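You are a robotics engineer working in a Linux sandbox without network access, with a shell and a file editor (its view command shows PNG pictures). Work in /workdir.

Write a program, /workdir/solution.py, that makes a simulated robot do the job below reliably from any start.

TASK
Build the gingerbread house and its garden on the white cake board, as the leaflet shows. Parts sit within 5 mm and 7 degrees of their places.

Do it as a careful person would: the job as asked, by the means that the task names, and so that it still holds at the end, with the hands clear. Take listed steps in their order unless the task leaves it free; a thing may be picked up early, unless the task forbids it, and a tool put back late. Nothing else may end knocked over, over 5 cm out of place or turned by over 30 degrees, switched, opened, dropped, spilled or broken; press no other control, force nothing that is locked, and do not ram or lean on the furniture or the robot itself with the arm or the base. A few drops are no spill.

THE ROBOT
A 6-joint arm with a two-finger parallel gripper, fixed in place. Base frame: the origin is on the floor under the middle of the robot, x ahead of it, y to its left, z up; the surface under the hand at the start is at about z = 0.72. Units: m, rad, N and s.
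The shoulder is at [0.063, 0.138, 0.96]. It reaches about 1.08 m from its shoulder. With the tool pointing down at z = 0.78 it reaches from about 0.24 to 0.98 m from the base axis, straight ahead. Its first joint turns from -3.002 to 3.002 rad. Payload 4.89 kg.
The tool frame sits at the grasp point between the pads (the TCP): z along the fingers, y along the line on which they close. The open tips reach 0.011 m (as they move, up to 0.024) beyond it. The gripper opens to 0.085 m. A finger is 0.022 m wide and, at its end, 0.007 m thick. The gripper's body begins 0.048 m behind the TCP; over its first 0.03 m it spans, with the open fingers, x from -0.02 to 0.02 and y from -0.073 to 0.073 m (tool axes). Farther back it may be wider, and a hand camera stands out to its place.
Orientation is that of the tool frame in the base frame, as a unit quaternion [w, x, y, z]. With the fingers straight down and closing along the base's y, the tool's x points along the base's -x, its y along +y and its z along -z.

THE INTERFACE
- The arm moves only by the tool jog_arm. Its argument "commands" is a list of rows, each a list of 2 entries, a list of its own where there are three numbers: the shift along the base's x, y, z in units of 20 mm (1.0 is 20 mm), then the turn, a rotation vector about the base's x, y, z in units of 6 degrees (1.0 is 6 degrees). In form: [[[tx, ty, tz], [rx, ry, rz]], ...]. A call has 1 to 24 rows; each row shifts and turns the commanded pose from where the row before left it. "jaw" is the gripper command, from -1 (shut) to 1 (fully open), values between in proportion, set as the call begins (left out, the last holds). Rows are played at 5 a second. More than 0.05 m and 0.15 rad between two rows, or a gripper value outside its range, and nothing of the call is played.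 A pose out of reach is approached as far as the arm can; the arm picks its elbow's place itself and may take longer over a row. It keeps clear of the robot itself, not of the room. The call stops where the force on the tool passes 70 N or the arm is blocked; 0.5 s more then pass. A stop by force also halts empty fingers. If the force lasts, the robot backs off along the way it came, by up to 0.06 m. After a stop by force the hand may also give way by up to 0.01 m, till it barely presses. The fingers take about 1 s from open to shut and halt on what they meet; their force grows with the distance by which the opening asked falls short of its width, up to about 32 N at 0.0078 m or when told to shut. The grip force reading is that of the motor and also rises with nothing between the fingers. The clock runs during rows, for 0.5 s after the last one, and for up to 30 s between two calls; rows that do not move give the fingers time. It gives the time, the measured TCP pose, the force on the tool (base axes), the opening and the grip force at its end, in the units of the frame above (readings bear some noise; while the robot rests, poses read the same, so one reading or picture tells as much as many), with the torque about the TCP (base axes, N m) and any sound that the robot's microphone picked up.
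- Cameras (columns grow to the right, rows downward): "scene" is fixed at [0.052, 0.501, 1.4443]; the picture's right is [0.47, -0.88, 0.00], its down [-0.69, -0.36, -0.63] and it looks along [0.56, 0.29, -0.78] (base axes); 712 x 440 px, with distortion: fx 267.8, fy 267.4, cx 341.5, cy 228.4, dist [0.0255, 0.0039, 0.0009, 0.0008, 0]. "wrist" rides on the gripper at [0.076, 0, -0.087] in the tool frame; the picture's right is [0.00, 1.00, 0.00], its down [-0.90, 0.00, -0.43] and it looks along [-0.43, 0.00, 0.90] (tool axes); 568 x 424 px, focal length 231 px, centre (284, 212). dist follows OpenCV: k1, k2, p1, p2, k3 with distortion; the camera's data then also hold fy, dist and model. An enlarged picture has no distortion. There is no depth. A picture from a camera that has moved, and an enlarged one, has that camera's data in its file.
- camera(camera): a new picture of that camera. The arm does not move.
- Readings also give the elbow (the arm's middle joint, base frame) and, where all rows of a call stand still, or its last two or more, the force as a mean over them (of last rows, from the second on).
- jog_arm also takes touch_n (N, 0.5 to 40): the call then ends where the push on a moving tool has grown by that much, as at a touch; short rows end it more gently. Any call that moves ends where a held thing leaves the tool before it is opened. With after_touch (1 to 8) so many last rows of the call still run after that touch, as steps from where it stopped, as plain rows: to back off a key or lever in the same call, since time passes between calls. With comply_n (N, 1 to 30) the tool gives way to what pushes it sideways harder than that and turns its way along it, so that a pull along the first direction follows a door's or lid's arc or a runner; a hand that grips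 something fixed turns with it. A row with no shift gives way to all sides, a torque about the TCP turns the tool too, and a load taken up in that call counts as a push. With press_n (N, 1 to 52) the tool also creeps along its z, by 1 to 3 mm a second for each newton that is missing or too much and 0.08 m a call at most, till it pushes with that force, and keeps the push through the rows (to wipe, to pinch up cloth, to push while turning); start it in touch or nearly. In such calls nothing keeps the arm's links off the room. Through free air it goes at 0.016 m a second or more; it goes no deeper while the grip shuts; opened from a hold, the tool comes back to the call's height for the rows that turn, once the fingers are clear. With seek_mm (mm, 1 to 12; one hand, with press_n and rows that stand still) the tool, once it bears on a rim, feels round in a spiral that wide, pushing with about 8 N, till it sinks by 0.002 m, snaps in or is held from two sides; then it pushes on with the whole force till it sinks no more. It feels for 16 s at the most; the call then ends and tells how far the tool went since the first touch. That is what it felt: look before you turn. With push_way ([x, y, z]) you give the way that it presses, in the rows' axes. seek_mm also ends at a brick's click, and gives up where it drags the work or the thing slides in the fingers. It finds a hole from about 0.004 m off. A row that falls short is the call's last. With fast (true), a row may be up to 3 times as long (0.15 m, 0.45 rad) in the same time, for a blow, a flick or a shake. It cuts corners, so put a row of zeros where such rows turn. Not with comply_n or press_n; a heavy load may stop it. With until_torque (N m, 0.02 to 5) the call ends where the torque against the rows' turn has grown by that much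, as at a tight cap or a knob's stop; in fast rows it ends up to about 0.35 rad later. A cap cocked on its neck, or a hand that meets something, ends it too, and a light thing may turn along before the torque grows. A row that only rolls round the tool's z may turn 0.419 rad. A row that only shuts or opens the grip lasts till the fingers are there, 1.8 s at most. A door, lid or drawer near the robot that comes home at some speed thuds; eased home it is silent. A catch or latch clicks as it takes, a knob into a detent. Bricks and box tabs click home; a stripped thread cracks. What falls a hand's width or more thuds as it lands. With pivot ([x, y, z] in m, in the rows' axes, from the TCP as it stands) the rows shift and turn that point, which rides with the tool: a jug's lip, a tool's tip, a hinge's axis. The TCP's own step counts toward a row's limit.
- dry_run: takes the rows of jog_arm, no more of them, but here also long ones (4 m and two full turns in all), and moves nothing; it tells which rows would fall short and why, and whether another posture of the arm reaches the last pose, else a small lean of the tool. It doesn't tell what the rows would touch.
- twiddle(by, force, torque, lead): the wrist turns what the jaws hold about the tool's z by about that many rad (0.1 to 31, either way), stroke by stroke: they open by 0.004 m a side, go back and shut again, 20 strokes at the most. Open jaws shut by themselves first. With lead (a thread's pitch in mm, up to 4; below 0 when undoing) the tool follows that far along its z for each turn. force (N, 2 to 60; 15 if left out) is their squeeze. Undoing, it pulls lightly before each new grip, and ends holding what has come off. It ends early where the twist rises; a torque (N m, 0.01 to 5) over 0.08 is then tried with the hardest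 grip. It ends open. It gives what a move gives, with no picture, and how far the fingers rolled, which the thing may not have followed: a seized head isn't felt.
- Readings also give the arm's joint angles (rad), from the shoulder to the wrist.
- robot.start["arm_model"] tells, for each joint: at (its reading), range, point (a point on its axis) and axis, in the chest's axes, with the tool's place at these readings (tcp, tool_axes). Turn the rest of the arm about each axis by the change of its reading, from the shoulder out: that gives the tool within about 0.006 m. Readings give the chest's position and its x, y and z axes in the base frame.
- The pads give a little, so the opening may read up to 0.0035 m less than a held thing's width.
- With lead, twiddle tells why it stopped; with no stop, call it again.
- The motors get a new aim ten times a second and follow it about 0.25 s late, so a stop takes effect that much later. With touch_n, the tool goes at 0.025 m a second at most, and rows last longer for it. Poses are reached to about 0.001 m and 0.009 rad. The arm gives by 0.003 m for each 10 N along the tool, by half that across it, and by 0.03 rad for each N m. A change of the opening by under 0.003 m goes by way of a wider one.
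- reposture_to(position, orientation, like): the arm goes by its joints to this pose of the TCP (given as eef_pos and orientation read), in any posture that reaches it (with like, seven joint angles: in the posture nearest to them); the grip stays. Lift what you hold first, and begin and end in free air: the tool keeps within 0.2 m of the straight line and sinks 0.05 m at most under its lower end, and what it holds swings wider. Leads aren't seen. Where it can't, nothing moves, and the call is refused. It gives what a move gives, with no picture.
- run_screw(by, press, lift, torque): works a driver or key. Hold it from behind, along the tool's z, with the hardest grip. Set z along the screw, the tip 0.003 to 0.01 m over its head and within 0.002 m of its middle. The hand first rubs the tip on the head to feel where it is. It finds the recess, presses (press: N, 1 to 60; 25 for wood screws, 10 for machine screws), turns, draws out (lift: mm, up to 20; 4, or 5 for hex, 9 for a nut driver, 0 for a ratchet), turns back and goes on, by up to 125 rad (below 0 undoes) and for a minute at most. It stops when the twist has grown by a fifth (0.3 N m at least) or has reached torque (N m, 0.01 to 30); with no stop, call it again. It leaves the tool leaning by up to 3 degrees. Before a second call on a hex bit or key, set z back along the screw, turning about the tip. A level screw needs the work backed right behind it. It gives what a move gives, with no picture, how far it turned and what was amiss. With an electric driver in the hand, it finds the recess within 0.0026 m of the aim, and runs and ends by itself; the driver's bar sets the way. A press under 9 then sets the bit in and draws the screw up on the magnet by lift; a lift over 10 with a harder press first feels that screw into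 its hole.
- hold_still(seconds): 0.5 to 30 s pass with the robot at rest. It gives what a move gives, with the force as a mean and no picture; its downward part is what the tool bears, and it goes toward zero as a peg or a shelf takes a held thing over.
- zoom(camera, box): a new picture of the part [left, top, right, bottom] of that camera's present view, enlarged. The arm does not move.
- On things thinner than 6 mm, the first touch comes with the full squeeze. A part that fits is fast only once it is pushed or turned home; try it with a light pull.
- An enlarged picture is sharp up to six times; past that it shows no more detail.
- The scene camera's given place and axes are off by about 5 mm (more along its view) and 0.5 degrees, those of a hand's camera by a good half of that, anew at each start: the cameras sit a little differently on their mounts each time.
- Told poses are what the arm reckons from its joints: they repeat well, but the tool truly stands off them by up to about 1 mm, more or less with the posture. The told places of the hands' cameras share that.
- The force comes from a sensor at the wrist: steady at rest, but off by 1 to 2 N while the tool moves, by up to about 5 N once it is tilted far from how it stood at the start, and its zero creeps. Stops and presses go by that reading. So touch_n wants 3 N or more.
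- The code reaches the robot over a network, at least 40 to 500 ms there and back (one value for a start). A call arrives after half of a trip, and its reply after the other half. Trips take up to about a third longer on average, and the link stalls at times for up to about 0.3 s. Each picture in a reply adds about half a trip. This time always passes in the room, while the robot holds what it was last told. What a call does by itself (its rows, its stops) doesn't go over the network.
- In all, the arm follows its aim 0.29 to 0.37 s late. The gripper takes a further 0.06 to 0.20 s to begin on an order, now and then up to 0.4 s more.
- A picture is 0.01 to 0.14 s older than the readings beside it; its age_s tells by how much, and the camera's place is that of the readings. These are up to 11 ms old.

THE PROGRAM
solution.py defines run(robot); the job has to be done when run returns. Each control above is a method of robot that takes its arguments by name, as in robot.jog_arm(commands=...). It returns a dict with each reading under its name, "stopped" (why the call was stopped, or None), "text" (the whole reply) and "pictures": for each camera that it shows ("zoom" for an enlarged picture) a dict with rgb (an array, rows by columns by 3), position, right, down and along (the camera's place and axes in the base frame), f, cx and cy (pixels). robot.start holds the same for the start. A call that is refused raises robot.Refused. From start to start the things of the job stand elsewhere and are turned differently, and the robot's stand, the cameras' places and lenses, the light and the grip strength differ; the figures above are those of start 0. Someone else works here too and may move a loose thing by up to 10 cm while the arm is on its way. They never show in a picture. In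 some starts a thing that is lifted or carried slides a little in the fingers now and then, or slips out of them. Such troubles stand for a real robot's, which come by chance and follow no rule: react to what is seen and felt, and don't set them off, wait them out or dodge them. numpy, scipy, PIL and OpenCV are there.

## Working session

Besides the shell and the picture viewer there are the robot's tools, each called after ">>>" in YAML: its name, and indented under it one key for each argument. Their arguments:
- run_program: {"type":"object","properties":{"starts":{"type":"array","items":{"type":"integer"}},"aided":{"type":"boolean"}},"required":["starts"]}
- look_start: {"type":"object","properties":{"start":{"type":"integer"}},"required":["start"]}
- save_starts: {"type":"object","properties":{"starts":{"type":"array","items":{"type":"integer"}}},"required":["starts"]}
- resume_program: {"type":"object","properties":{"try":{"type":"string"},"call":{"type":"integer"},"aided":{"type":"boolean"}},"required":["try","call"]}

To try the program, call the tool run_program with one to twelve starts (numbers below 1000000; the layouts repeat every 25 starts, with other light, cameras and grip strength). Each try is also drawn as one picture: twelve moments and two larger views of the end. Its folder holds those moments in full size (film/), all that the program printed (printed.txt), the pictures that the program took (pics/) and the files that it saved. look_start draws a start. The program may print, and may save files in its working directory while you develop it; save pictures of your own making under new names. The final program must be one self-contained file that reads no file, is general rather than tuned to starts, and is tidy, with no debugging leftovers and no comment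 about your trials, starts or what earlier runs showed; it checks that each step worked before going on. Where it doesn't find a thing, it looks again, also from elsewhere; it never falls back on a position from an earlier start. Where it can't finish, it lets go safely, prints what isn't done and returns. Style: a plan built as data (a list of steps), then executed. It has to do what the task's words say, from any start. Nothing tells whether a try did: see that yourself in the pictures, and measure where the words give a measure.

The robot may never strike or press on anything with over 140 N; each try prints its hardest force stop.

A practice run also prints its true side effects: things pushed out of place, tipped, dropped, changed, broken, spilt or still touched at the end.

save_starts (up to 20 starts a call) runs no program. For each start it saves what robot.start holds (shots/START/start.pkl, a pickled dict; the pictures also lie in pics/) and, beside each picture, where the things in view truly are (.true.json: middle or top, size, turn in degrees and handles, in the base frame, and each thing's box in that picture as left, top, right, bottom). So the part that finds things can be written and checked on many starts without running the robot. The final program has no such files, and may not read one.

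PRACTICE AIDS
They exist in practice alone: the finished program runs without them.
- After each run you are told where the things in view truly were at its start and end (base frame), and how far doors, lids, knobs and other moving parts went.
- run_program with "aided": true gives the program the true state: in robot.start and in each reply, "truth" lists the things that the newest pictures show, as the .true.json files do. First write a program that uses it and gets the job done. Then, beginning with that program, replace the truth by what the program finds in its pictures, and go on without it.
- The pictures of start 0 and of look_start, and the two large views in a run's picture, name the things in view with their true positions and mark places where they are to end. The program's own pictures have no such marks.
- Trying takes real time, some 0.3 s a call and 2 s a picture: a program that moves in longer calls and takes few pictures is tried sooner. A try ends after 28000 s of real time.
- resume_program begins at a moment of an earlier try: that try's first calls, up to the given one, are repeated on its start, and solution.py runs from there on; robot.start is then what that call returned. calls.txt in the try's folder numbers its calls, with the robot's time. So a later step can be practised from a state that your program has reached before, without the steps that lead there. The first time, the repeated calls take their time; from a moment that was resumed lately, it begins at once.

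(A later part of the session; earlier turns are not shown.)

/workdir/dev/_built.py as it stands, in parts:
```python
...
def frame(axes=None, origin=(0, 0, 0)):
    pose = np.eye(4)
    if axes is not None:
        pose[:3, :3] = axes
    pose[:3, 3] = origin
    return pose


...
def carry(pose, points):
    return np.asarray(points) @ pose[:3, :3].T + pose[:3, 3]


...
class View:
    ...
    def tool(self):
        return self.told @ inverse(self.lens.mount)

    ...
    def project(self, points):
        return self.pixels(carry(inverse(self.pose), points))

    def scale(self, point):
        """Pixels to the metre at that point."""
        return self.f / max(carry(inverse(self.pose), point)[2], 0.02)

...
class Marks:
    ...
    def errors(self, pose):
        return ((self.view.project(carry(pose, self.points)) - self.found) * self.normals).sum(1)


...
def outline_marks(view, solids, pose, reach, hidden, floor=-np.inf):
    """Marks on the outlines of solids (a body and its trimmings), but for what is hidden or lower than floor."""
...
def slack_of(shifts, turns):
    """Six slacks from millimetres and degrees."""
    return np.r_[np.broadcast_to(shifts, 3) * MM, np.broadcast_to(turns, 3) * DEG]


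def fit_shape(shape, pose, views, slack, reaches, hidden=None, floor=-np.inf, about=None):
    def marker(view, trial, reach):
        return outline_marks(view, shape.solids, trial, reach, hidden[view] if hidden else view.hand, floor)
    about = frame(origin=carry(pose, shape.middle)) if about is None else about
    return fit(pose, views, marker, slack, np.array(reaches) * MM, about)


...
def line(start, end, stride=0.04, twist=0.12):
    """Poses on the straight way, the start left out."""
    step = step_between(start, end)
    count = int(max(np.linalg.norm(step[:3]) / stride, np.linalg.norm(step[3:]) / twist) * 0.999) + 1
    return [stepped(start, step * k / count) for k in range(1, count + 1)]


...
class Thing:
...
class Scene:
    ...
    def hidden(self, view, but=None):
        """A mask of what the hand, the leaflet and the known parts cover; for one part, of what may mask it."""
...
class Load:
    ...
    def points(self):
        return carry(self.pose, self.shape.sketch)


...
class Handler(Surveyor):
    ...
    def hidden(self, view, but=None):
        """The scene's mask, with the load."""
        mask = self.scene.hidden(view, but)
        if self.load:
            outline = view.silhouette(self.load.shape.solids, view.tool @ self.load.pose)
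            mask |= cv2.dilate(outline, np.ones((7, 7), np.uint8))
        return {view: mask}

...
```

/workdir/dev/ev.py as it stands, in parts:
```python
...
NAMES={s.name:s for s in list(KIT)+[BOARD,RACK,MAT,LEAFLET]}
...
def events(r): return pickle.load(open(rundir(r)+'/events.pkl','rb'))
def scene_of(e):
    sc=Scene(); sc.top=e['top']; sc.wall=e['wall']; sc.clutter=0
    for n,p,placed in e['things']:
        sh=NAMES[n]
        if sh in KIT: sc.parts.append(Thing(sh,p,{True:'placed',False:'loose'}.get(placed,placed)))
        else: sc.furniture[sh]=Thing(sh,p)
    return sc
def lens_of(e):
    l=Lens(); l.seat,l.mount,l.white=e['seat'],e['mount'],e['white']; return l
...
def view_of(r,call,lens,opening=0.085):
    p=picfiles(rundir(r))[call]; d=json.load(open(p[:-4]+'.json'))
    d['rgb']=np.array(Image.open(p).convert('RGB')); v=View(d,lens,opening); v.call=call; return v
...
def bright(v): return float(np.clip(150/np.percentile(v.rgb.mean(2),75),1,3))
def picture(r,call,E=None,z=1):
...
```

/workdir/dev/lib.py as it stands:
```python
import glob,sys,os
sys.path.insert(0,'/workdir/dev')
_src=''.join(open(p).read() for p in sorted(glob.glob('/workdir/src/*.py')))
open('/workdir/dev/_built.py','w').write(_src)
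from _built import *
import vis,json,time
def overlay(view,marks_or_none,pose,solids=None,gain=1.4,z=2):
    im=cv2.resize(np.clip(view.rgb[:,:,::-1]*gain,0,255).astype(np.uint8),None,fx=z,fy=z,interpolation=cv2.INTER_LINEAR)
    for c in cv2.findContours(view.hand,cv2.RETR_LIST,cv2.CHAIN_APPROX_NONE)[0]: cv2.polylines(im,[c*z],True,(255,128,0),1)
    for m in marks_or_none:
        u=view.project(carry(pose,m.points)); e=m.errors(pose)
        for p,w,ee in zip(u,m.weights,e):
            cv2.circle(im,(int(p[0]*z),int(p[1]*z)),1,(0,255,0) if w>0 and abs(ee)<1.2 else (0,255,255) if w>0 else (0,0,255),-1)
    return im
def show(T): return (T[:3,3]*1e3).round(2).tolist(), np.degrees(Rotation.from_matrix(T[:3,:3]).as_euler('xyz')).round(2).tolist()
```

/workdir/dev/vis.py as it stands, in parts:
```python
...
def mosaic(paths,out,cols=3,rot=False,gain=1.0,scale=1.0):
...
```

View /workdir/pics/m.png

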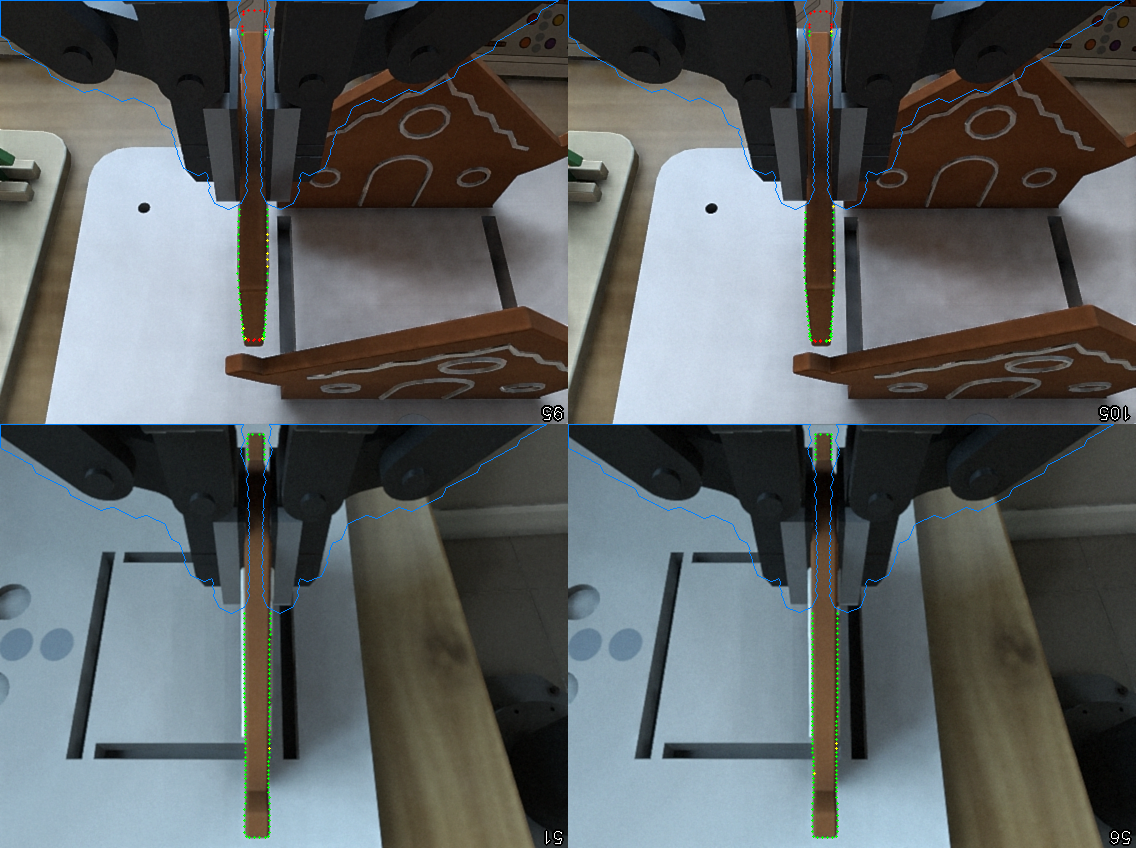

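```bash
cd /workdir/dev; awk '/STEP left wall c261/,/STEP left wall c293/' ../runs/026_start550/log.txt | head -16 | cut -c1-190; cat > t22.py <<'E'
"""end mismatches of held plates, first picture after each grasp"""
from ev import *
for d in sorted(glob.glob('/workdir/runs/%s_*'%sys.argv[1])):
    E=events(d); fresh=False; out=[]
    for e in E:
        if e['kind']=='attempt': fresh=True
        if e['kind']=='load' and fresh:
            fresh=False; sh=NAMES[e['name']]
            if not sh.flat: continue
            c,op=e['views'][0]; v=view_of(d,c,lens_of(e),op); sc=scene_of(e); th=Thing(sh,e['prior'])
            about=frame(v.tool[:3,:3],th.middle); hid={v:sc.hidden(v,th)}
            p=fit_shape(sh,th.pose,[v],slack_of((0.01,1,0.01),(0.01,0.01,1)),(3,2,1,0.4),{v:v.hand},about=about).pose
            m=outline_marks(v,sh.solids,p,45,v.hand)[0]; er=m.errors(p); r=[]
            for s in (-1,1):
                k=(m.normals[:,1]*s>0.8)&(m.weights>0)
                r.append('%5.1f'%(-np.median(er[k])/v.scale(carry(p,m.points[k]).mean(0))*1e3) if k.any() else '  nan')
            out.append('%s%d:%s'%(sh.name[-4:],c,' '.join(r)))
    print(d[-3:],' | '.join(out))
E
python3 t22.py 023; python3 t22.py 026
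```

```text
STEP left wall c261 t471 real 695
   refit c263 wall merit 0.93 fill 1.00 n 89/92 moved [0.05, -0.06, -0.03] [0.1, 0.2, -0.1]
   plan cpu 0.5 from [172.0, 665.0, 759.0] up 1.00 lean 0>0 cost 0.22 hold [-0.0, 0.0, 62.9] [180.0, 0.0, 0.0] 
   refit c267 wall merit 0.94 fill 1.00 n 149/155 moved [-0.39, -1.01, -0.02] [0.1, -0.1, -0.1]
      c270 t488 follow 1 {'jaw': 4.5} z 791.8 F [0.6, 0.4, -0.1] open 6.0 sq 4.4 
   load c273 share 0.88 n 45 grip pt [-0.58, 0.09, -0.01] turn(tool) [0.0, 0.0, 0.3] foot(world) [0.33, 0.48, 0.01]
   board c273 share 0.88 n 119 [-0.13, -0.1, 0.04] [0.0, 0.0, 0.0] True
   load c275 share 0.92 n 66 grip pt [0.04, 0.07, 0.04] turn(tool) [0.0, 0.0, 0.0] foot(world) [-0.08, 0.02, -0.04]
   board c275 share 0.81 n 82 [-0.23, -0.0, -0.05] [-0.0, 0.0, 0.0] True
   steer c278 n 3 miss [-0.0, -0.22, 0.12] yaw -0.11 F [-1.7, 1.5, -0.1] 
   lower c279 TOUCH at [0.3, 0.0, 46.7] F [-0.4, 1.8, -1.3] sq 5.6
   TUCK False h 46.7 F [-0.4, 1.8, -1.3]
   load c282 share 0.95 n 70 grip pt [-0.03, -0.15, 0.09] turn(tool) [-0.0, 0.3, 0.1] foot(world) [-0.07, -0.25, -0.09]
   board c282 share 0.81 n 78 [0.43, 0.08, 0.14] [0.0, -0.0, -0.0] True
   steer c284 n 2 miss [0.03, -0.04, 0.09] yaw -0.19 F [-2.1, 1.8, 1.6] 
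      !! heard: crash
550 able53: -0.8   3.0 | able77: -1.0   4.3 | wall130:  0.0   2.1 | wall153: -0.3  -0.3
551 able61:  0.6   0.1 | able84:  1.2   0.9 | wall106:  1.6  -1.4 | wall129:  1.1   3.5
552 able122: -0.5  -2.7 | able145: -1.4  -2.6 | wall168: -1.0   3.4 | wall192: -0.4  -1.3 | foot393: -1.2   0.7 | foot416: -0.6  -4.5 |  tip438:  1.6  -1.4 |  tip467:  0.9   0.1 |  tip488:  1.3  -0.1 |  tip524:  1.6  -2.6 |  tip552:  2.2  -1.4 |  tip578: -0.1   0.0 |  tip600: -0.0  -0.0
553 able57:  1.0  -0.4 | able80:  1.1  -0.1 | wall102:  0.8  -0.6 | wall125:  0.5  -0.7 | foot333:  0.5  -0.6 | foot356:  0.8  -5.2 |  tip378:  1.9   0.3
554 able77: -1.0  -6.1 | able101: -1.8   2.7 | wall126:  0.1   0.9 | wall149:  0.1  -0.1
558 able49:  0.4   0.6 | able72: -0.4   1.7 | wall95:  1.2   1.5 | wall119: -0.7   3.5
559 able49: -0.2 -13.2 | able73: -0.7   1.3 | wall100: -0.3  -0.0 | wall123: -0.0  -0.4
562 able78:  0.0   2.4 | able100:  0.6  -0.1 | wall122:  0.5  -1.0 | wall145:  1.1  -0.8 | foot324: -0.0  -0.9 | foot346:  0.2   0.5 |  tip369:  1.0  -4.2 |  tip400:  0.9  -0.5 |  tip423:  0.9  -1.5 |  tip461:  0.7  -2.2 |  tip484:  0.2  -3.0 |  tip507:  1.1  -2.4 |  tip530:  0.9  -4.4
550 able49: -0.1   0.5 | able76: -0.4   3.8 | wall101: -0.4   3.5 | wall129:  1.0   2.7 | wall273: -0.6   3.5
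553 able45:  0.7   1.9 | able69:  0.4  -0.2 | wall93:  2.1  -6.0 | wall178:  0.4  -0.4
554 able53: -0.1   0.9 | able78: -0.0   2.6 | wall102: -0.5   0.5 | wall129: -0.2   0.1 | foot367: -0.4   0.1 | foot402: -0.4  -9.9 | foot436: -2.4   2.4
559 able49: -0.7   2.4 | able129: -0.5   0.9 | able154: -0.4   1.3 | wall180: -0.5   0.3 | wall206:  1.4  -2.7 | wall392:  0.3   3.4
```

```bash
cd /workdir; awk '/STEP left wall c261/,/STEP left wall c293/' runs/026_start550/log.txt | sed -n 17,22p | cut -c1-190; grep -il "crash" runs/*/printed.txt runs/*/log.txt | head -20; for f in $(grep -il "crash" runs/*/printed.txt | head -4); do echo $f; grep -i -B3 "crash" $f | cut -c1-200 | head -8; done; cd dev; python3 - <<'E'
from ev import *
ims=[]
for r,c in (('026_start550',131),('026_start550',275),('026_start559',63),('026_start559',70),('026_start554',369),('026_start554',404)):
    E=events(r); cs=sorted({k for e in E for k,_ in e.get('views',[])}); c=min(cs,key=lambda k:abs(k-c))
    ims.append(picture(r,c))
vis.mosaic(ims,'/workdir/pics/m.png',3,True,scale=0.9)
E
```

```text
   TROUBLE Trouble its part slipped out of the fingers
   search_round c293 [470.0, 533.0, 794.0] 0.13 found [] leads 0
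STEP left wall c293 t526 real 766
runs/009_start0/log.txt
runs/010_start0/log.txt
runs/015_start50/log.txt
runs/026_start550/log.txt
```

View /workdir/pics/m.png

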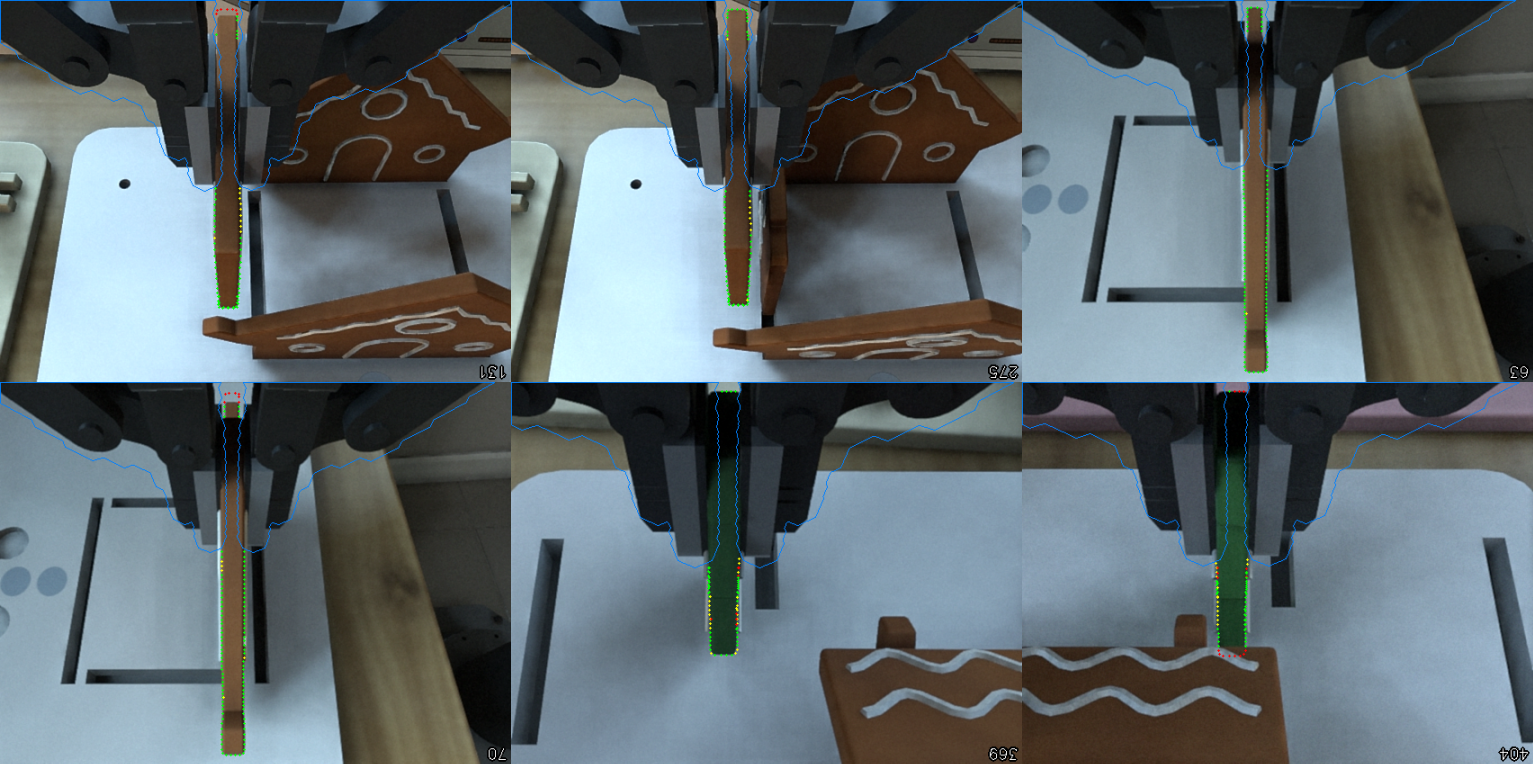

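```bash
cd /workdir/dev; grep -B4 -i "crash" ../runs/009_start0/log.txt ../runs/010_start0/log.txt ../runs/015_start50/log.txt | cut -d: -f2- | cut -c1-200 | head -20; python3 - <<'E'
from ev import *
ims=[]
r='026_start553'; E=events(r)
for c in (87,93,95,105,112,123,178):
    e=[e for e in E if any(k==c for k,_ in e.get('views',[])) and 'name' in e][0]
    v=view_of(r,c,lens_of(e),dict(e['views'])[c]); sh=NAMES[e['name']]; z=2
    im=cv2.resize(np.clip(v.rgb[:,:,::-1]*bright(v),0,255).astype(np.uint8),None,fx=z,fy=z,interpolation=cv2.INTER_CUBIC)
    u=v.project(carry(e['fitted'],sh.corners))*z
    for p in u[np.argsort(u[:,1])[[0,-1]]]: cv2.line(im,(int(p[0]-60),int(p[1])),(int(p[0]-30),int(p[1])),(255,255,0),1)
    x=int(u[:,0].mean()); ims.append(np.ascontiguousarray(im[::-1,x-90:x+90][:,::-1]))
    cv2.putText(ims[-1],str(c),(4,16),0,0.55,(255,255,255),1)
cv2.imwrite('/workdir/pics/m.png',np.hstack(ims))
E
```

```text
 [0.1731, 0.2641, 1.273]
 [1.047, -4.887]
 [0.0, 0.0002, 0.96]
 [[1.0, 0.0, 0.0], [0.0, 1.0, 0.0], [0.0, 0.0, 1.0]]
heard: crash
--
../runs/010_start0/log.txt-gable
../runs/010_start0/log.txt-   ask 6 open 6.1 F 0.4 [-0.2  0.7  0.1] []
../runs/010_start0/log.txt-   ask 5 open 6.1 F 4.8 [0.1 0.6 0.4] []
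../runs/010_start0/log.txt-   ask 4 open 6.1 F 5.7 [0.  0.5 0.4] []
   ask 3 open 3.2 F 26.6 [0.1 0.3 0.2] ['heard: crash']
--
../runs/010_start0/log.txt-   ask 6 open 6.1 F 1.0 [-0.2 -0.4  0.1] []
../runs/010_start0/log.txt-   ask 5 open 6.1 F 0.7 [-0.2 -0.4  0.3] []
../runs/010_start0/log.txt-   ask 4 open 6.1 F 6.2 [-0.4 -0.2  0.3] []
../runs/010_start0/log.txt-   ask 3 open 6.1 F 11.8 [-0.5 -0.1  0.2] []
   ask 2 open 3.2 F 26.3 [-0.6  0.5  0. ] ['heard: crash']
../runs/010_start0/log.txt-wall
../runs/010_start0/log.txt-   ask 6 open 6.1 F 0.1 [-0.1  0.2  0.4] []
../runs/010_start0/log.txt-   ask 5 open 6.1 F 4.9 [-0.1  0.4  0.2] []
```

View /workdir/pics/m.png

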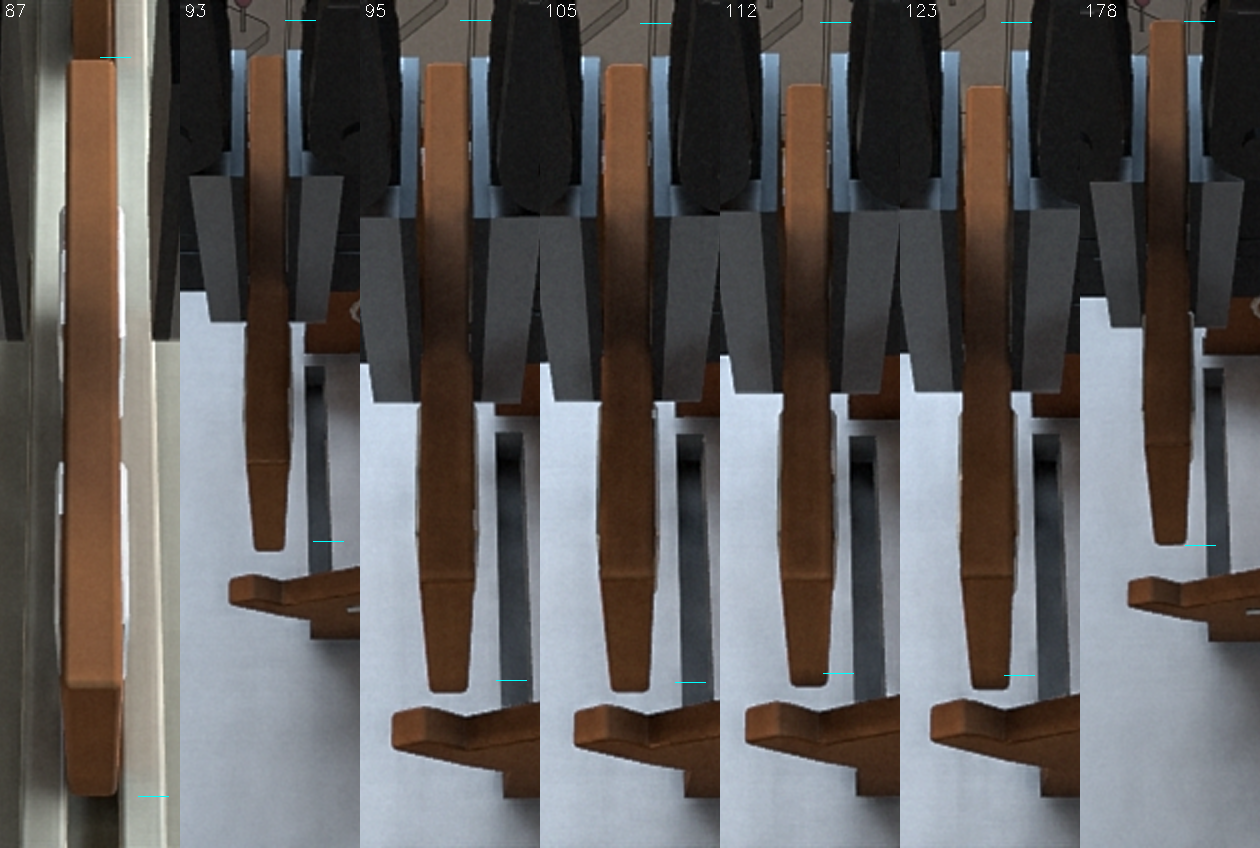

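```bash
cd /workdir; ls; ls src dev; wc -l src/*; cat dev/mk.sh
```

```text
dev
old
pics
runs
shots
show_truth.py
solution.py
src
start0
dev:
_built.py
base.py
colours.py
dims.py
ev.py
exp1.py
exp10.py
exp11.py
exp12.py
exp13.py
exp14.py
exp2.py
exp3.py
exp4.py
exp5.py
exp6.py
exp7.py
exp8.py
exp9.py
exp_common.py
fake.py
garden.py
lib.py
meas_board.py
meas_board2.py
mk.sh
pr.py
scene34.pkl
scene37.pkl
scene39.pkl
scene42.pkl
scene43.pkl
scene44.pkl
scene45.pkl
scene47.pkl
spy.py
st.py
t1.py
t10.py
t11.py
t12.py
t13.py
t14.py
t15.py
t16.py
t17.py
t18.py
t19.py
t2.py
t20.py
t21.py
t22.py
t3.py
t4.py
t5.py
t6.py
t7.py
t8.py
t9.py
vis.py
vs.py

src:
a_geometry.py
b_parts.py
b_plan.py
b_robot.py
c_vision.py
d_arm.py
e_scene.py
f_find.py
g_look.py
h_grasp.py
i_hand.py
j_job.py
   209 src/a_geometry.py
   105 src/b_parts.py
    69 src/b_plan.py
    81 src/b_robot.py
   318 src/c_vision.py
   107 src/d_arm.py
   196 src/e_scene.py
   333 src/f_find.py
   158 src/g_look.py
   186 src/h_grasp.py
   228 src/i_hand.py
   152 src/j_job.py
  2142 total
#!/bin/bash
# mk.sh exp.py : solution.py = src + experiment
cd /workdir; cat src/*.py "$@" > solution.py; python3 -c "import ast;ast.parse(open('/workdir/solution.py').read())"
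```

```bash
cd /workdir/src; cat a_geometry.py b_parts.py b_plan.py b_robot.py
```

```text
"""Builds the gingerbread house and its garden on the slotted cake board.

The hand camera finds the board and every part by fitting their known shapes to its pictures.
PLAN lists the leaflet's steps; each is planned against a model of the table, carried out and checked.
"""
from contextlib import suppress
from dataclasses import dataclass
from functools import lru_cache
from itertools import combinations, product

import cv2
import numpy as np
from scipy.ndimage import gaussian_filter1d
from scipy.optimize import least_squares
from scipy.spatial import ConvexHull, cKDTree
from scipy.spatial.transform import Rotation

MM = 0.001
DEG = np.pi / 180
UP = np.array([0.0, 0.0, 1.0])


class Trouble(Exception):
    """A move or a look did not go as it should."""


# ---------------------------------------------------------------- poses (4 x 4 matrices)

def frame(axes=None, origin=(0, 0, 0)):
    pose = np.eye(4)
    if axes is not None:
        pose[:3, :3] = axes
    pose[:3, 3] = origin
    return pose


def shift(x, y, z):
    return frame(origin=(x, y, z))


def turn(x, y, z):
    return frame(Rotation.from_rotvec([x, y, z]).as_matrix())


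def inverse(pose):
    return frame(pose[:3, :3].T, -pose[:3, :3].T @ pose[:3, 3])


def carry(pose, points):
    return np.asarray(points) @ pose[:3, :3].T + pose[:3, 3]


def moved(pose, by):
    return shift(*by) @ pose


def nudged(pose, step):
    """The pose after a shift and a turn (six numbers) in its own axes."""
    return pose @ shift(*step[:3]) @ turn(*step[3:])


def pivoted(pose, point, rotation):
    """The pose after a turn in its own axes, about a point of its own."""
    return pose @ shift(*point) @ rotation @ inverse(shift(*point))


def offset(start, end):
    """The step that nudges start to end."""
    between = inverse(start) @ end
    return np.r_[between[:3, 3], Rotation.from_matrix(between[:3, :3]).as_rotvec()]


def unit(vectors):
    return vectors / np.maximum(np.linalg.norm(vectors, axis=-1, keepdims=True), 1e-12)


def angle_between(a, b):
    return float(np.arccos(np.clip(unit(a) @ unit(b), -1, 1)))


def heading(vector):
    return float(np.arctan2(vector[1], vector[0]))


def level(angle):
    return np.array([np.cos(angle), np.sin(angle), 0.0])


def wrapped(angle):
    return (angle + np.pi) % (2 * np.pi) - np.pi


def swing(a, b):
    """The smallest turn that takes direction a to direction b."""
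    return turn(*(unit(np.cross(a, b)) * angle_between(a, b)))


def scattered(points, count):
    """So many of the points, as far from each other as may be."""
    chosen, gaps = [], np.linalg.norm(points - points.mean(0), axis=1)
    for _ in range(min(count, len(points))):
        chosen.append(gaps.argmax())
        reach = np.linalg.norm(points - points[chosen[-1]], axis=1)
        gaps = np.minimum(gaps, reach) if len(chosen) > 1 else reach
    return points[chosen]


# ---------------------------------------------------------------- solids

class Solid:
    """A closed surface through a stack of rings, all of one colour."""

    def __init__(self, rings, colour):
        rings = np.asarray(rings, float) * MM
        axis = unit(rings[-1].mean(0) - rings[0].mean(0))
        if np.cross(rings[0], np.roll(rings[0], -1, 0)).sum(0) @ axis < 0:
            rings = rings[:, ::-1]
        count, around = rings.shape[:2]
        index = np.arange(count * around).reshape(count, around)
        after = np.roll(index, -1, 1)
        self.colour, self.points, self.caps = colour, rings.reshape(-1, 3), (index[0], index[-1])
        self.quads = np.stack([index[:-1], after[:-1], after[1:], index[1:]], -1).reshape(-1, 4)
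        corners = self.points[self.quads]
        sides = unit(np.cross(corners[:, 2] - corners[:, 0], corners[:, 3] - corners[:, 1]))
        self.normals = np.vstack([sides, -axis, axis])
        self.middles = np.vstack([corners.mean(1), rings[0].mean(0), rings[-1].mean(0)])
        faces = np.vstack([np.full(around, len(sides)), index[:-1], np.full(around, len(sides) + 1)])
        along_rings = np.stack([index, after, faces[1:], faces[:-1]], -1)
        across_rings = np.stack([index[1:], index[:-1], index[:-1], np.roll(index[:-1], 1, 1)], -1)
        self.edges = np.vstack([along_rings.reshape(-1, 4), across_rings.reshape(-1, 4)])

    def facing(self, eye):
        return np.einsum("ij,ij->i", self.normals, eye - self.middles) > 0

    def rim(self, eye):
        """The ends of the edges that part the seen side from the hidden one, all in one sense."""
        seen = self.facing(eye)
        left, right = seen[self.edges[:, 2]], seen[self.edges[:, 3]]
        ends = np.where(left[:, None], self.edges[:, :2], self.edges[:, 1::-1])[left != right]
        return self.points[ends[:, 0]], self.points[ends[:, 1]]

    def paint(self, mask, pixels, eye):
        seen = self.facing(eye)
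        fixed = np.round(np.clip(pixels - 0.5, -4000, 4000) * 16).astype(np.int32)
        for quad in self.quads[seen[:-2]]:
            cv2.fillConvexPoly(mask, fixed[quad], 1, shift=4)
        for cap, shown in zip(self.caps, seen[-2:]):
            if shown:
                cv2.fillPoly(mask, [fixed[cap]], 1, shift=4)

    def cloud(self, gap):
        """Points all over the surface, about gap apart."""
        def ticks(length):
            return np.linspace(0, 1, int(length / gap) + 2)

        points = []
        for a, b, c, d in self.points[self.quads]:
            s, t = ticks(np.linalg.norm(b - a))[:, None, None], ticks(np.linalg.norm(d - a))[None, :, None]
            points.append(((a + s * (b - a)) * (1 - t) + (d + s * (c - d)) * t).reshape(-1, 3))
        flat = np.argsort(abs(self.normals[-1]))[:2]
        for cap in self.caps:
            ring = self.points[cap]
            low, high = ring.min(0), ring.max(0)
            grid = np.stack(np.meshgrid(*[np.arange(a, b + 1e-9, gap) for a, b in zip(low, high)]), -1).reshape(-1, 3)
            contour = (ring[:, flat] / MM).astype(np.float32)
            points.append(grid[[cv2.pointPolygonTest(contour, tuple(p[flat] / MM), False) >= 0 for p in grid]])
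        points = np.vstack(points)
        return points[np.unique(np.round(points / (0.6 * gap)), axis=0, return_index=True)[1]]


def inset(outline, by):
    """A polygon drawn in by so much on every side."""
    along = unit(np.roll(outline, -1, 0) - outline)
    inward = along[:, ::-1] * [-1, 1] * np.sign(cv2.contourArea(outline.astype(np.float32), True))
    before = np.roll(inward, 1, 0)
    return outline + by * (inward + before) / np.maximum(1 + (inward * before).sum(1), 0.6)[:, None]


def slab(outline, low, high, colour, bevel=0.0):
    """An outline in x and y, from z = low to high (mm)."""
    outline = np.asarray(outline, float)
    layers = [(bevel, low), (0, low + bevel), (0, high - bevel), (bevel, high)] if bevel else [(0, low), (0, high)]
    return Solid([np.c_[inset(outline, by), np.full(len(outline), z)] for by, z in layers], colour)


def upright(half_outline, thickness, colour, bevel=0.5):
    """A symmetric outline in x and z, given by its right half from the bottom up, so thick in y (mm)."""
    outline = list(half_outline) + [(-x, z) for x, z in reversed(half_outline) if x]
    flat = slab(outline, -thickness / 2, thickness / 2, colour, bevel)
    return Solid(flat.points.reshape(-1, len(outline), 3)[..., [0, 2, 1]] / MM, colour)


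def circle(radius, at=(0, 0), corners=24):
    angles = np.arange(corners) * 2 * np.pi / corners
    return np.c_[np.cos(angles), np.sin(angles)] * radius + at


def rectangle(length, width, at=(0, 0), corner=0.0):
    signs = np.array([(1, 1), (-1, 1), (-1, -1), (1, -1)])
    middles = signs * (length / 2 - corner, width / 2 - corner) + at
    if not corner:
        return middles
    arcs = np.tile(circle(corner, corners=16), (2, 1))
    return np.vstack([middle + arcs[4 * k:4 * k + 5] for k, middle in enumerate(middles)])


def lathe(profile, colour, at=(0, 0)):
    """A round solid from (radius, z) pairs (mm)."""
    return Solid([np.c_[circle(radius, at), np.full(24, z)] for radius, z in profile], colour)


# ---------------------------------------------------------------- the kit (mm)

BOARD_THICK, TRAY_THICK, RAIL_HIGH = 18 * MM, 9 * MM, 9 * MM
SLOT_DEEP, SLOT_WIDE, HOLE_DEEP, WELL_DEEP = 14, 6.65, 13, 5
PITCH = 40 * DEG
RIDGE = 105 - SLOT_DEEP

SLOTS = ([rectangle(100.7, SLOT_WIDE, (0, y)) for y in (-8, 78)]
         + [rectangle(SLOT_WIDE, 70.7, (x, 35)) for x in (-47, 47)]
         + [rectangle(26.7, SLOT_WIDE, (x, -30)) for x in (-106, 106)]
         + [rectangle(60.7, SLOT_WIDE, (x, -92)) for x in (-85, 85)])
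HOLES = [circle(2.96, (x, 75), 12) for x in (-112, 112)]
WELLS = [circle(9.77, (x, y), 16) for x in (-22, 22) for y in (-50, -88)]
BOARD_EDGE = rectangle(280, 220, corner=20)
TRAY_EDGE = rectangle(260, 280, corner=16)
RACK_GROOVES, MAT_GROOVES = [(236, 0, y) for y in (-110, -45, 30, 105)], [(144, -46, 105)]     # length, x, y


def rails(grooves):
    return [slab(rectangle(length, 6, (x, y + side)), 0, RAIL_HIGH / MM, None)
            for length, x, y in grooves for side in (-6.75, 6.75)]


def down_the_middle(grooves, gap):
    """Points along grooves, in metres."""
    return np.array([(x + along, y, 0) for length, x, y in grooves for along in np.arange(15 - length / 2, length / 2 - 14, gap)]) * MM


@dataclass(eq=False)
class Shape:
    """A kind of thing. Its origin is the middle of its underside; boards have theirs on top."""
    name: str
    solids: list
    flat: bool = False      # a biscuit that stands in a slot
    round: bool = False     # the same all round its z

    def __post_init__(self):
        self.colour = self.solids[0].colour
        self.corners = np.vstack([solid.points for solid in self.solids])
        self.high = self.corners[:, 2].max()
        self.half_base = self.corners[self.corners[:, 2] < self.corners[:, 2].min() + MM, 0].max()
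        self.middle = (self.corners.min(0) + self.corners.max(0)) / 2
        self.body = (self.solids[0].points.min(0) + self.solids[0].points.max(0)) / 2
        self.radius = np.linalg.norm(self.corners - self.middle, axis=1).max()
        self.clouds = [solid.cloud(3 * MM if np.ptp(solid.points, axis=0).max() < 0.25 else 0.03) for solid in self.solids]
        self.cloud = np.vstack(self.clouds)
        self.sketch, self.flesh = scattered(self.cloud, 120), scattered(self.clouds[0], 60)


def biscuit(name, colour, half_outline):
    return Shape(name, [upright(half_outline, 6, colour)], flat=True)


def gumdrop(colour):
    profile = [(7.8, 0), (8.9, 1.3), (8.9, 12.5), (7.7, 15.9), (5.8, 18.7), (0.5, 20)]
    return Shape(colour + " gumdrop", [lathe(profile, colour)], round=True)


GABLE = biscuit("gable", "brown", [(50, 0), (50, 38.2), (57.9, 44.8), (69.2, 58.3), (63.7, 63.1), (57.5, 56.7),
                                    (0, 105)])
WALL = biscuit("wall", "brown", [(35, 0), (35, 14), (39, 14), (39, 60)])
FENCE = biscuit("fence", "brown", [(30, 0), (30, 37.1), (22.5, 44), (15, 37.1), (7.5, 44), (0, 37.1)])
FOOT = biscuit("tree foot", "green", [(13, 0), (13, 20.5), (24.7, 20.5), (12.7, 38.5), (19.7, 38.5), (9.7, 55.5),
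                                      (13.5, 55.5), (8, 67), (3.4, 67), (3.4, 43.2)])
TIP = biscuit("tree tip", "green", [(0, 29.3), (3.4, 29.3), (3.4, 0), (13, 0), (13, 6.2), (25, 6.2), (12.7, 24.5),
                                    (19.7, 24.5), (9.8, 41.5), (14.7, 41.5), (5.8, 59.5), (8.7, 59.5), (0, 75)])
ROOF = Shape("roof", [slab(rectangle(74, 120), 0, 6, "brown", 0.6),
                      lathe([(9, 6), (9, 17), (7.5, 19)], "red")])
CHIMNEY = Shape("chimney", [upright([(0, 12.8), (16.9, 0), (16.9, 39)], 22.3, "brown", 0.3),
                            slab(rectangle(33.9, 22.4), 39, 43.2, "white", 0.6)])
BALL, BALL_AT = 11, 61
LOLLIPOP = Shape("lollipop", [lathe([(BALL * np.sin(a), BALL_AT - BALL * np.cos(a))
                                     for a in np.linspace(0.2, 3.1, 13)], "pink"),
                              lathe([(2, 0), (2.5, 0.5), (2.5, 49.4)], "white")], round=True)
GUMDROPS = {colour: gumdrop(colour) for colour in ("red", "yellow", "orange", "purple")}
KIT = {GABLE: 2, WALL: 2, ROOF: 2, CHIMNEY: 1, LOLLIPOP: 2, FOOT: 2, TIP: 2, FENCE: 2, **dict.fromkeys(GUMDROPS.values(), 1)}

BOARD = Shape("cake board", [slab(BOARD_EDGE, -BOARD_THICK / MM, 0, "white")])
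RACK = Shape("cream board", [slab(TRAY_EDGE, -TRAY_THICK / MM, 0, "white")] + rails(RACK_GROOVES))
MAT = Shape("pink board", [slab(TRAY_EDGE, -TRAY_THICK / MM, 0, "mat")] + rails(MAT_GROOVES)
            + [lathe([(8.5, 0), (8.5, 16)], None, (x, 105)) for x in (58, 111)])
GROOVES = {RACK: RACK_GROOVES, MAT: MAT_GROOVES}
LEAFLET = Shape("leaflet", [upright([(210, 0), (210, 297)], 4, "white", 0)])
LEAFLET_LEAN = 26 * DEG

# The ways in which each part can rest: how it is tipped from upright, and the angle after which a turn repeats it.
ON_FACE, ON_SIDE, ON_HEAD = turn(np.pi / 2, 0, 0), turn(0, np.pi / 2, 0), turn(np.pi, 0, 0)
RESTS = {shape: [(np.eye(4), np.pi), (ON_FACE, 2 * np.pi)] for shape in (GABLE, WALL, FOOT, TIP, FENCE)}
RESTS[ROOF] = [(np.eye(4), np.pi)]
RESTS[CHIMNEY] = [(np.eye(4), np.pi), (ON_FACE, 2 * np.pi), (ON_SIDE, 2 * np.pi), (ON_HEAD, np.pi)]
RESTS[LOLLIPOP] = [(turn(0, np.arccos((BALL - 2.5) / BALL_AT), 0), 2 * np.pi)]
RESTS.update({shape: [(np.eye(4), 0), (ON_SIDE, 2 * np.pi)] for shape in GUMDROPS.values()})


def resting(shape, tipped):
    """The pose of a shape that lies so on z = 0, with the middle of its coloured body over the origin."""
    middle = carry(tipped, shape.body)
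    return shift(-middle[0], -middle[1], -carry(tipped, shape.corners)[:, 2].min()) @ tipped


def spins(shape):
    """The turns that leave a shape as it was."""
    return [turn(0, 0, angle) for angle in np.arange(0, 360, 15 if shape.round else 180) * DEG]


# ---------------------------------------------------------------- the plan

@dataclass(eq=False)
class Step:
    name: str
    shape: Shape
    place: np.ndarray       # the part's pose on the cake board, or on the part that it slides over
    socket: float = 0.0     # how far it sinks into a slot, hole or well
    needs: tuple = ()       # the steps whose parts it rests on
    over: str = None        # the step whose part it slides over


def seat(name, shape, x, y, socket, yaw=0):
    return Step(name, shape, shift(x * MM, y * MM, -socket * MM) @ turn(0, 0, yaw * DEG), socket * MM)


def roof(name, side):
    place = shift(0, 35 * MM, RIDGE * MM) @ turn(0, side * PITCH, 0) @ shift(side * 37.5 * MM, 0, 0)
    return Step(name, ROOF, place, needs=("back gable", "front gable"))


def tree_tip(name, foot):
    return Step(name, TIP, shift(0, 0, SLOT_DEEP * MM) @ turn(0, 0, np.pi / 2), 23 * MM, (foot,), foot)


PLAN = [
    seat("back gable", GABLE, 0, 78, SLOT_DEEP),
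    seat("front gable", GABLE, 0, -8, SLOT_DEEP),
    seat("left wall", WALL, -47, 35, SLOT_DEEP, 90),
    seat("right wall", WALL, 47, 35, SLOT_DEEP, 90),
    roof("left roof", -1),
    roof("right roof", 1),
    Step("chimney", CHIMNEY, shift(0, 35 * MM, 86.5 * MM), needs=("left roof", "right roof")),
    seat("left lollipop", LOLLIPOP, -112, 75, HOLE_DEEP),
    seat("right lollipop", LOLLIPOP, 112, 75, HOLE_DEEP),
    seat("left tree foot", FOOT, -106, -30, SLOT_DEEP),
    seat("right tree foot", FOOT, 106, -30, SLOT_DEEP),
    tree_tip("left tree tip", "left tree foot"),
    tree_tip("right tree tip", "right tree foot"),
    seat("red gumdrop", GUMDROPS["red"], -22, -50, WELL_DEEP),
    seat("yellow gumdrop", GUMDROPS["yellow"], 22, -50, WELL_DEEP),
    seat("orange gumdrop", GUMDROPS["orange"], -22, -88, WELL_DEEP),
    seat("purple gumdrop", GUMDROPS["purple"], 22, -88, WELL_DEEP),
    seat("left fence", FENCE, -85, -92, SLOT_DEEP),
    seat("right fence", FENCE, 85, -92, SLOT_DEEP),
]


def nearest_spin(shape, goal, pose):
    """The goal, spun to the likeness of it that is nearest to a pose."""
    if shape.round:
        return frame(swing(pose[:3, 2], goal[:3, 2])[:3, :3] @ pose[:3, :3], goal[:3, 3])
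    return min((goal @ spin for spin in spins(shape)), key=lambda spun: np.linalg.norm(offset(spun, pose)[3:]))


def error_of(shape, pose, goal):
    """How far a part's middle is from where it would be at the goal, and by what angle it is turned."""
    goal = nearest_spin(shape, goal, pose)
    distance = np.linalg.norm(carry(pose, shape.middle) - carry(goal, shape.middle))
    return distance, np.linalg.norm(offset(goal, pose)[3:])


def sits_right(shape, pose, goal):
    """Biscuits have to be home, as other parts rest on them; a lollipop leans in its hole."""
    distance, angle = error_of(shape, pose, goal)
    most_mm, most_degrees = (2.7, 3.2) if shape.flat else (6, 8) if shape is LOLLIPOP else (3.8, 6)
    return distance < most_mm * MM and angle < most_degrees * DEG


# ---------------------------------------------------------------- the robot's shape

CAMERA = frame(Rotation.from_matrix(np.array([[0, -0.9026, -0.4305], [1, 0, 0], [0, -0.4305, 0.9026]])).as_matrix(),
               (0.0765, 0, -0.0866))
WIDE_FOCAL, WIDE_SIZE = 231.1, np.array([568, 424])
POINT_DOWN = frame(np.diag([-1.0, 1.0, -1.0]))
FULL_OPENING = 85 * MM


def tip_reach(opening):
    """How far the fingertips stand beyond the TCP; they swing forward as they shut."""
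    return np.sqrt((57.5 * MM) ** 2 - (opening / 2 - 5.5 * MM) ** 2) - 33 * MM


@lru_cache(maxsize=64)
def gripper_balls(opening):
    """Balls (x, y, z, radius in the tool's frame) that fill out the fingers, their links and the palm."""
    half, tip = opening / 2 / MM, tip_reach(opening) / MM
    lever = 0.8 * (1 - opening / FULL_OPENING)
    pivot, knuckle = (half + 7.7, tip - 44.5), (half + 25.7, tip - 51)
    crank = (30.6 + 31.7 * np.cos(lever - 0.12), -83.5 + 31.7 * np.sin(lever - 0.12))
    links = [((half + 3.75, tip - 3.75), (half + 3.75, tip - 34), 11, 3.75),
             ((half + 10.5, tip - 15), (half + 11, tip - 42), 8, 3.75),
             (pivot, knuckle, 15, 6), (pivot, (13.2, -77.5), 19.5, 6.5), (knuckle, crank, 15, 6),
             (crank, (30.6, -83.5), 15, 7), ((28, -78), (0, -78), 30, 12)]
    balls = []
    for start, end, wide, radius in links:
        for y, z in np.linspace(start, end, int(np.linalg.norm(np.subtract(end, start)) / radius / 1.2) + 2):
            for x in np.linspace(radius - wide, wide - radius, int((wide - radius) / radius / 0.65) + 2):
                balls += [(x, y, z, radius), (x, -y, z, radius)]
    return np.array(balls) * MM


@lru_cache(maxsize=64)
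def hand_balls(opening):
    """The gripper's balls, with the fingertips' corners, the camera and the wrist."""
    corners = [(x * 11 * MM, y * (opening / 2 + out), tip_reach(opening), 0)
               for x in (-1, 1) for y in (-1, 1) for out in (0, 7 * MM)]
    body = [(83, 0, -100, 33), (52, 0, -112, 24), (0, 0, -102, 43), (0, 0, -130, 43), (0, 0, -165, 48),
            (0, 0, -205, 50), (0, 0, -245, 55), (0, 0, -275, 50)]
    return np.vstack([gripper_balls(opening), corners, np.array(body) * MM])


AXIS, SHOULDER_HIGH = np.array([0.06, 0.0, 0.0]), 0.96
UPPER_ARM, FOREARM, SIDEWAYS, WRIST, HAND = 0.425, 0.392, 0.134, 0.1, 0.2421
JOINT_RANGE = np.array([(-2.9, 2.9), (-1.6, 1.9), (0.25, 2.6), (-1.05, 4.6), (0.5, 2.64), (-2.93, 2.93)])


def skeleton(joints):
    """The tool's pose at six joint angles, and the chain of joints from the shoulder to the hand."""
    base, shoulder, elbow, pitch, yaw, roll = joints
    ahead, side = level(base), level(base + np.pi / 2)
    chain = [AXIS + SHOULDER_HIGH * UP]
    for length, lean in ((UPPER_ARM, shoulder), (FOREARM, shoulder + elbow)):
        chain.append(chain[-1] + length * (np.sin(lean) * ahead + np.cos(lean) * UP))
    droop = shoulder + elbow - pitch
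    link = np.cos(droop) * ahead - np.sin(droop) * UP
    chain += [chain[-1] + SIDEWAYS * side, chain[-1] + SIDEWAYS * side + WRIST * link]
    z = np.cos(yaw) * side + np.sin(yaw) * np.cross(side, link)
    x = -np.cos(roll) * link - np.sin(roll) * np.cross(z, link)
    return frame(np.column_stack([x, np.cross(z, x), z]), chain[-1] + HAND * z), np.array(chain)


def joints_for(tool):
    """The six joint angles that reach a pose with the elbow up, or None."""
    x, z = tool[:3, 0], tool[:3, 2]
    hub = tool[:3, 3] - HAND * z - AXIS - SHOULDER_HIGH * UP
    out = np.hypot(*hub[:2])
    if out < 2 * SIDEWAYS:
        return None
    base = heading(hub) - np.arcsin(SIDEWAYS / out)
    ahead, side = level(base), level(base + np.pi / 2)
    link = unit(np.cross(z, side))
    far, high = (hub - WRIST * link) @ ahead, hub[2] - WRIST * link[2]
    elbow = np.arccos(np.clip((far ** 2 + high ** 2 - UPPER_ARM ** 2 - FOREARM ** 2) / (2 * UPPER_ARM * FOREARM), -1, 1))
    shoulder = np.arctan2(far, high) - np.arctan2(FOREARM * np.sin(elbow), UPPER_ARM + FOREARM * np.cos(elbow))
    joints = np.array([base, shoulder, elbow, shoulder + elbow - np.arctan2(-link[2], link @ ahead),
                       np.arccos(np.clip(z @ side, -1, 1)), np.arctan2(np.cross(x, link) @ z, -link @ x)])
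    return joints if ((joints > JOINT_RANGE[:, 0]) & (joints < JOINT_RANGE[:, 1])).all() else None
```

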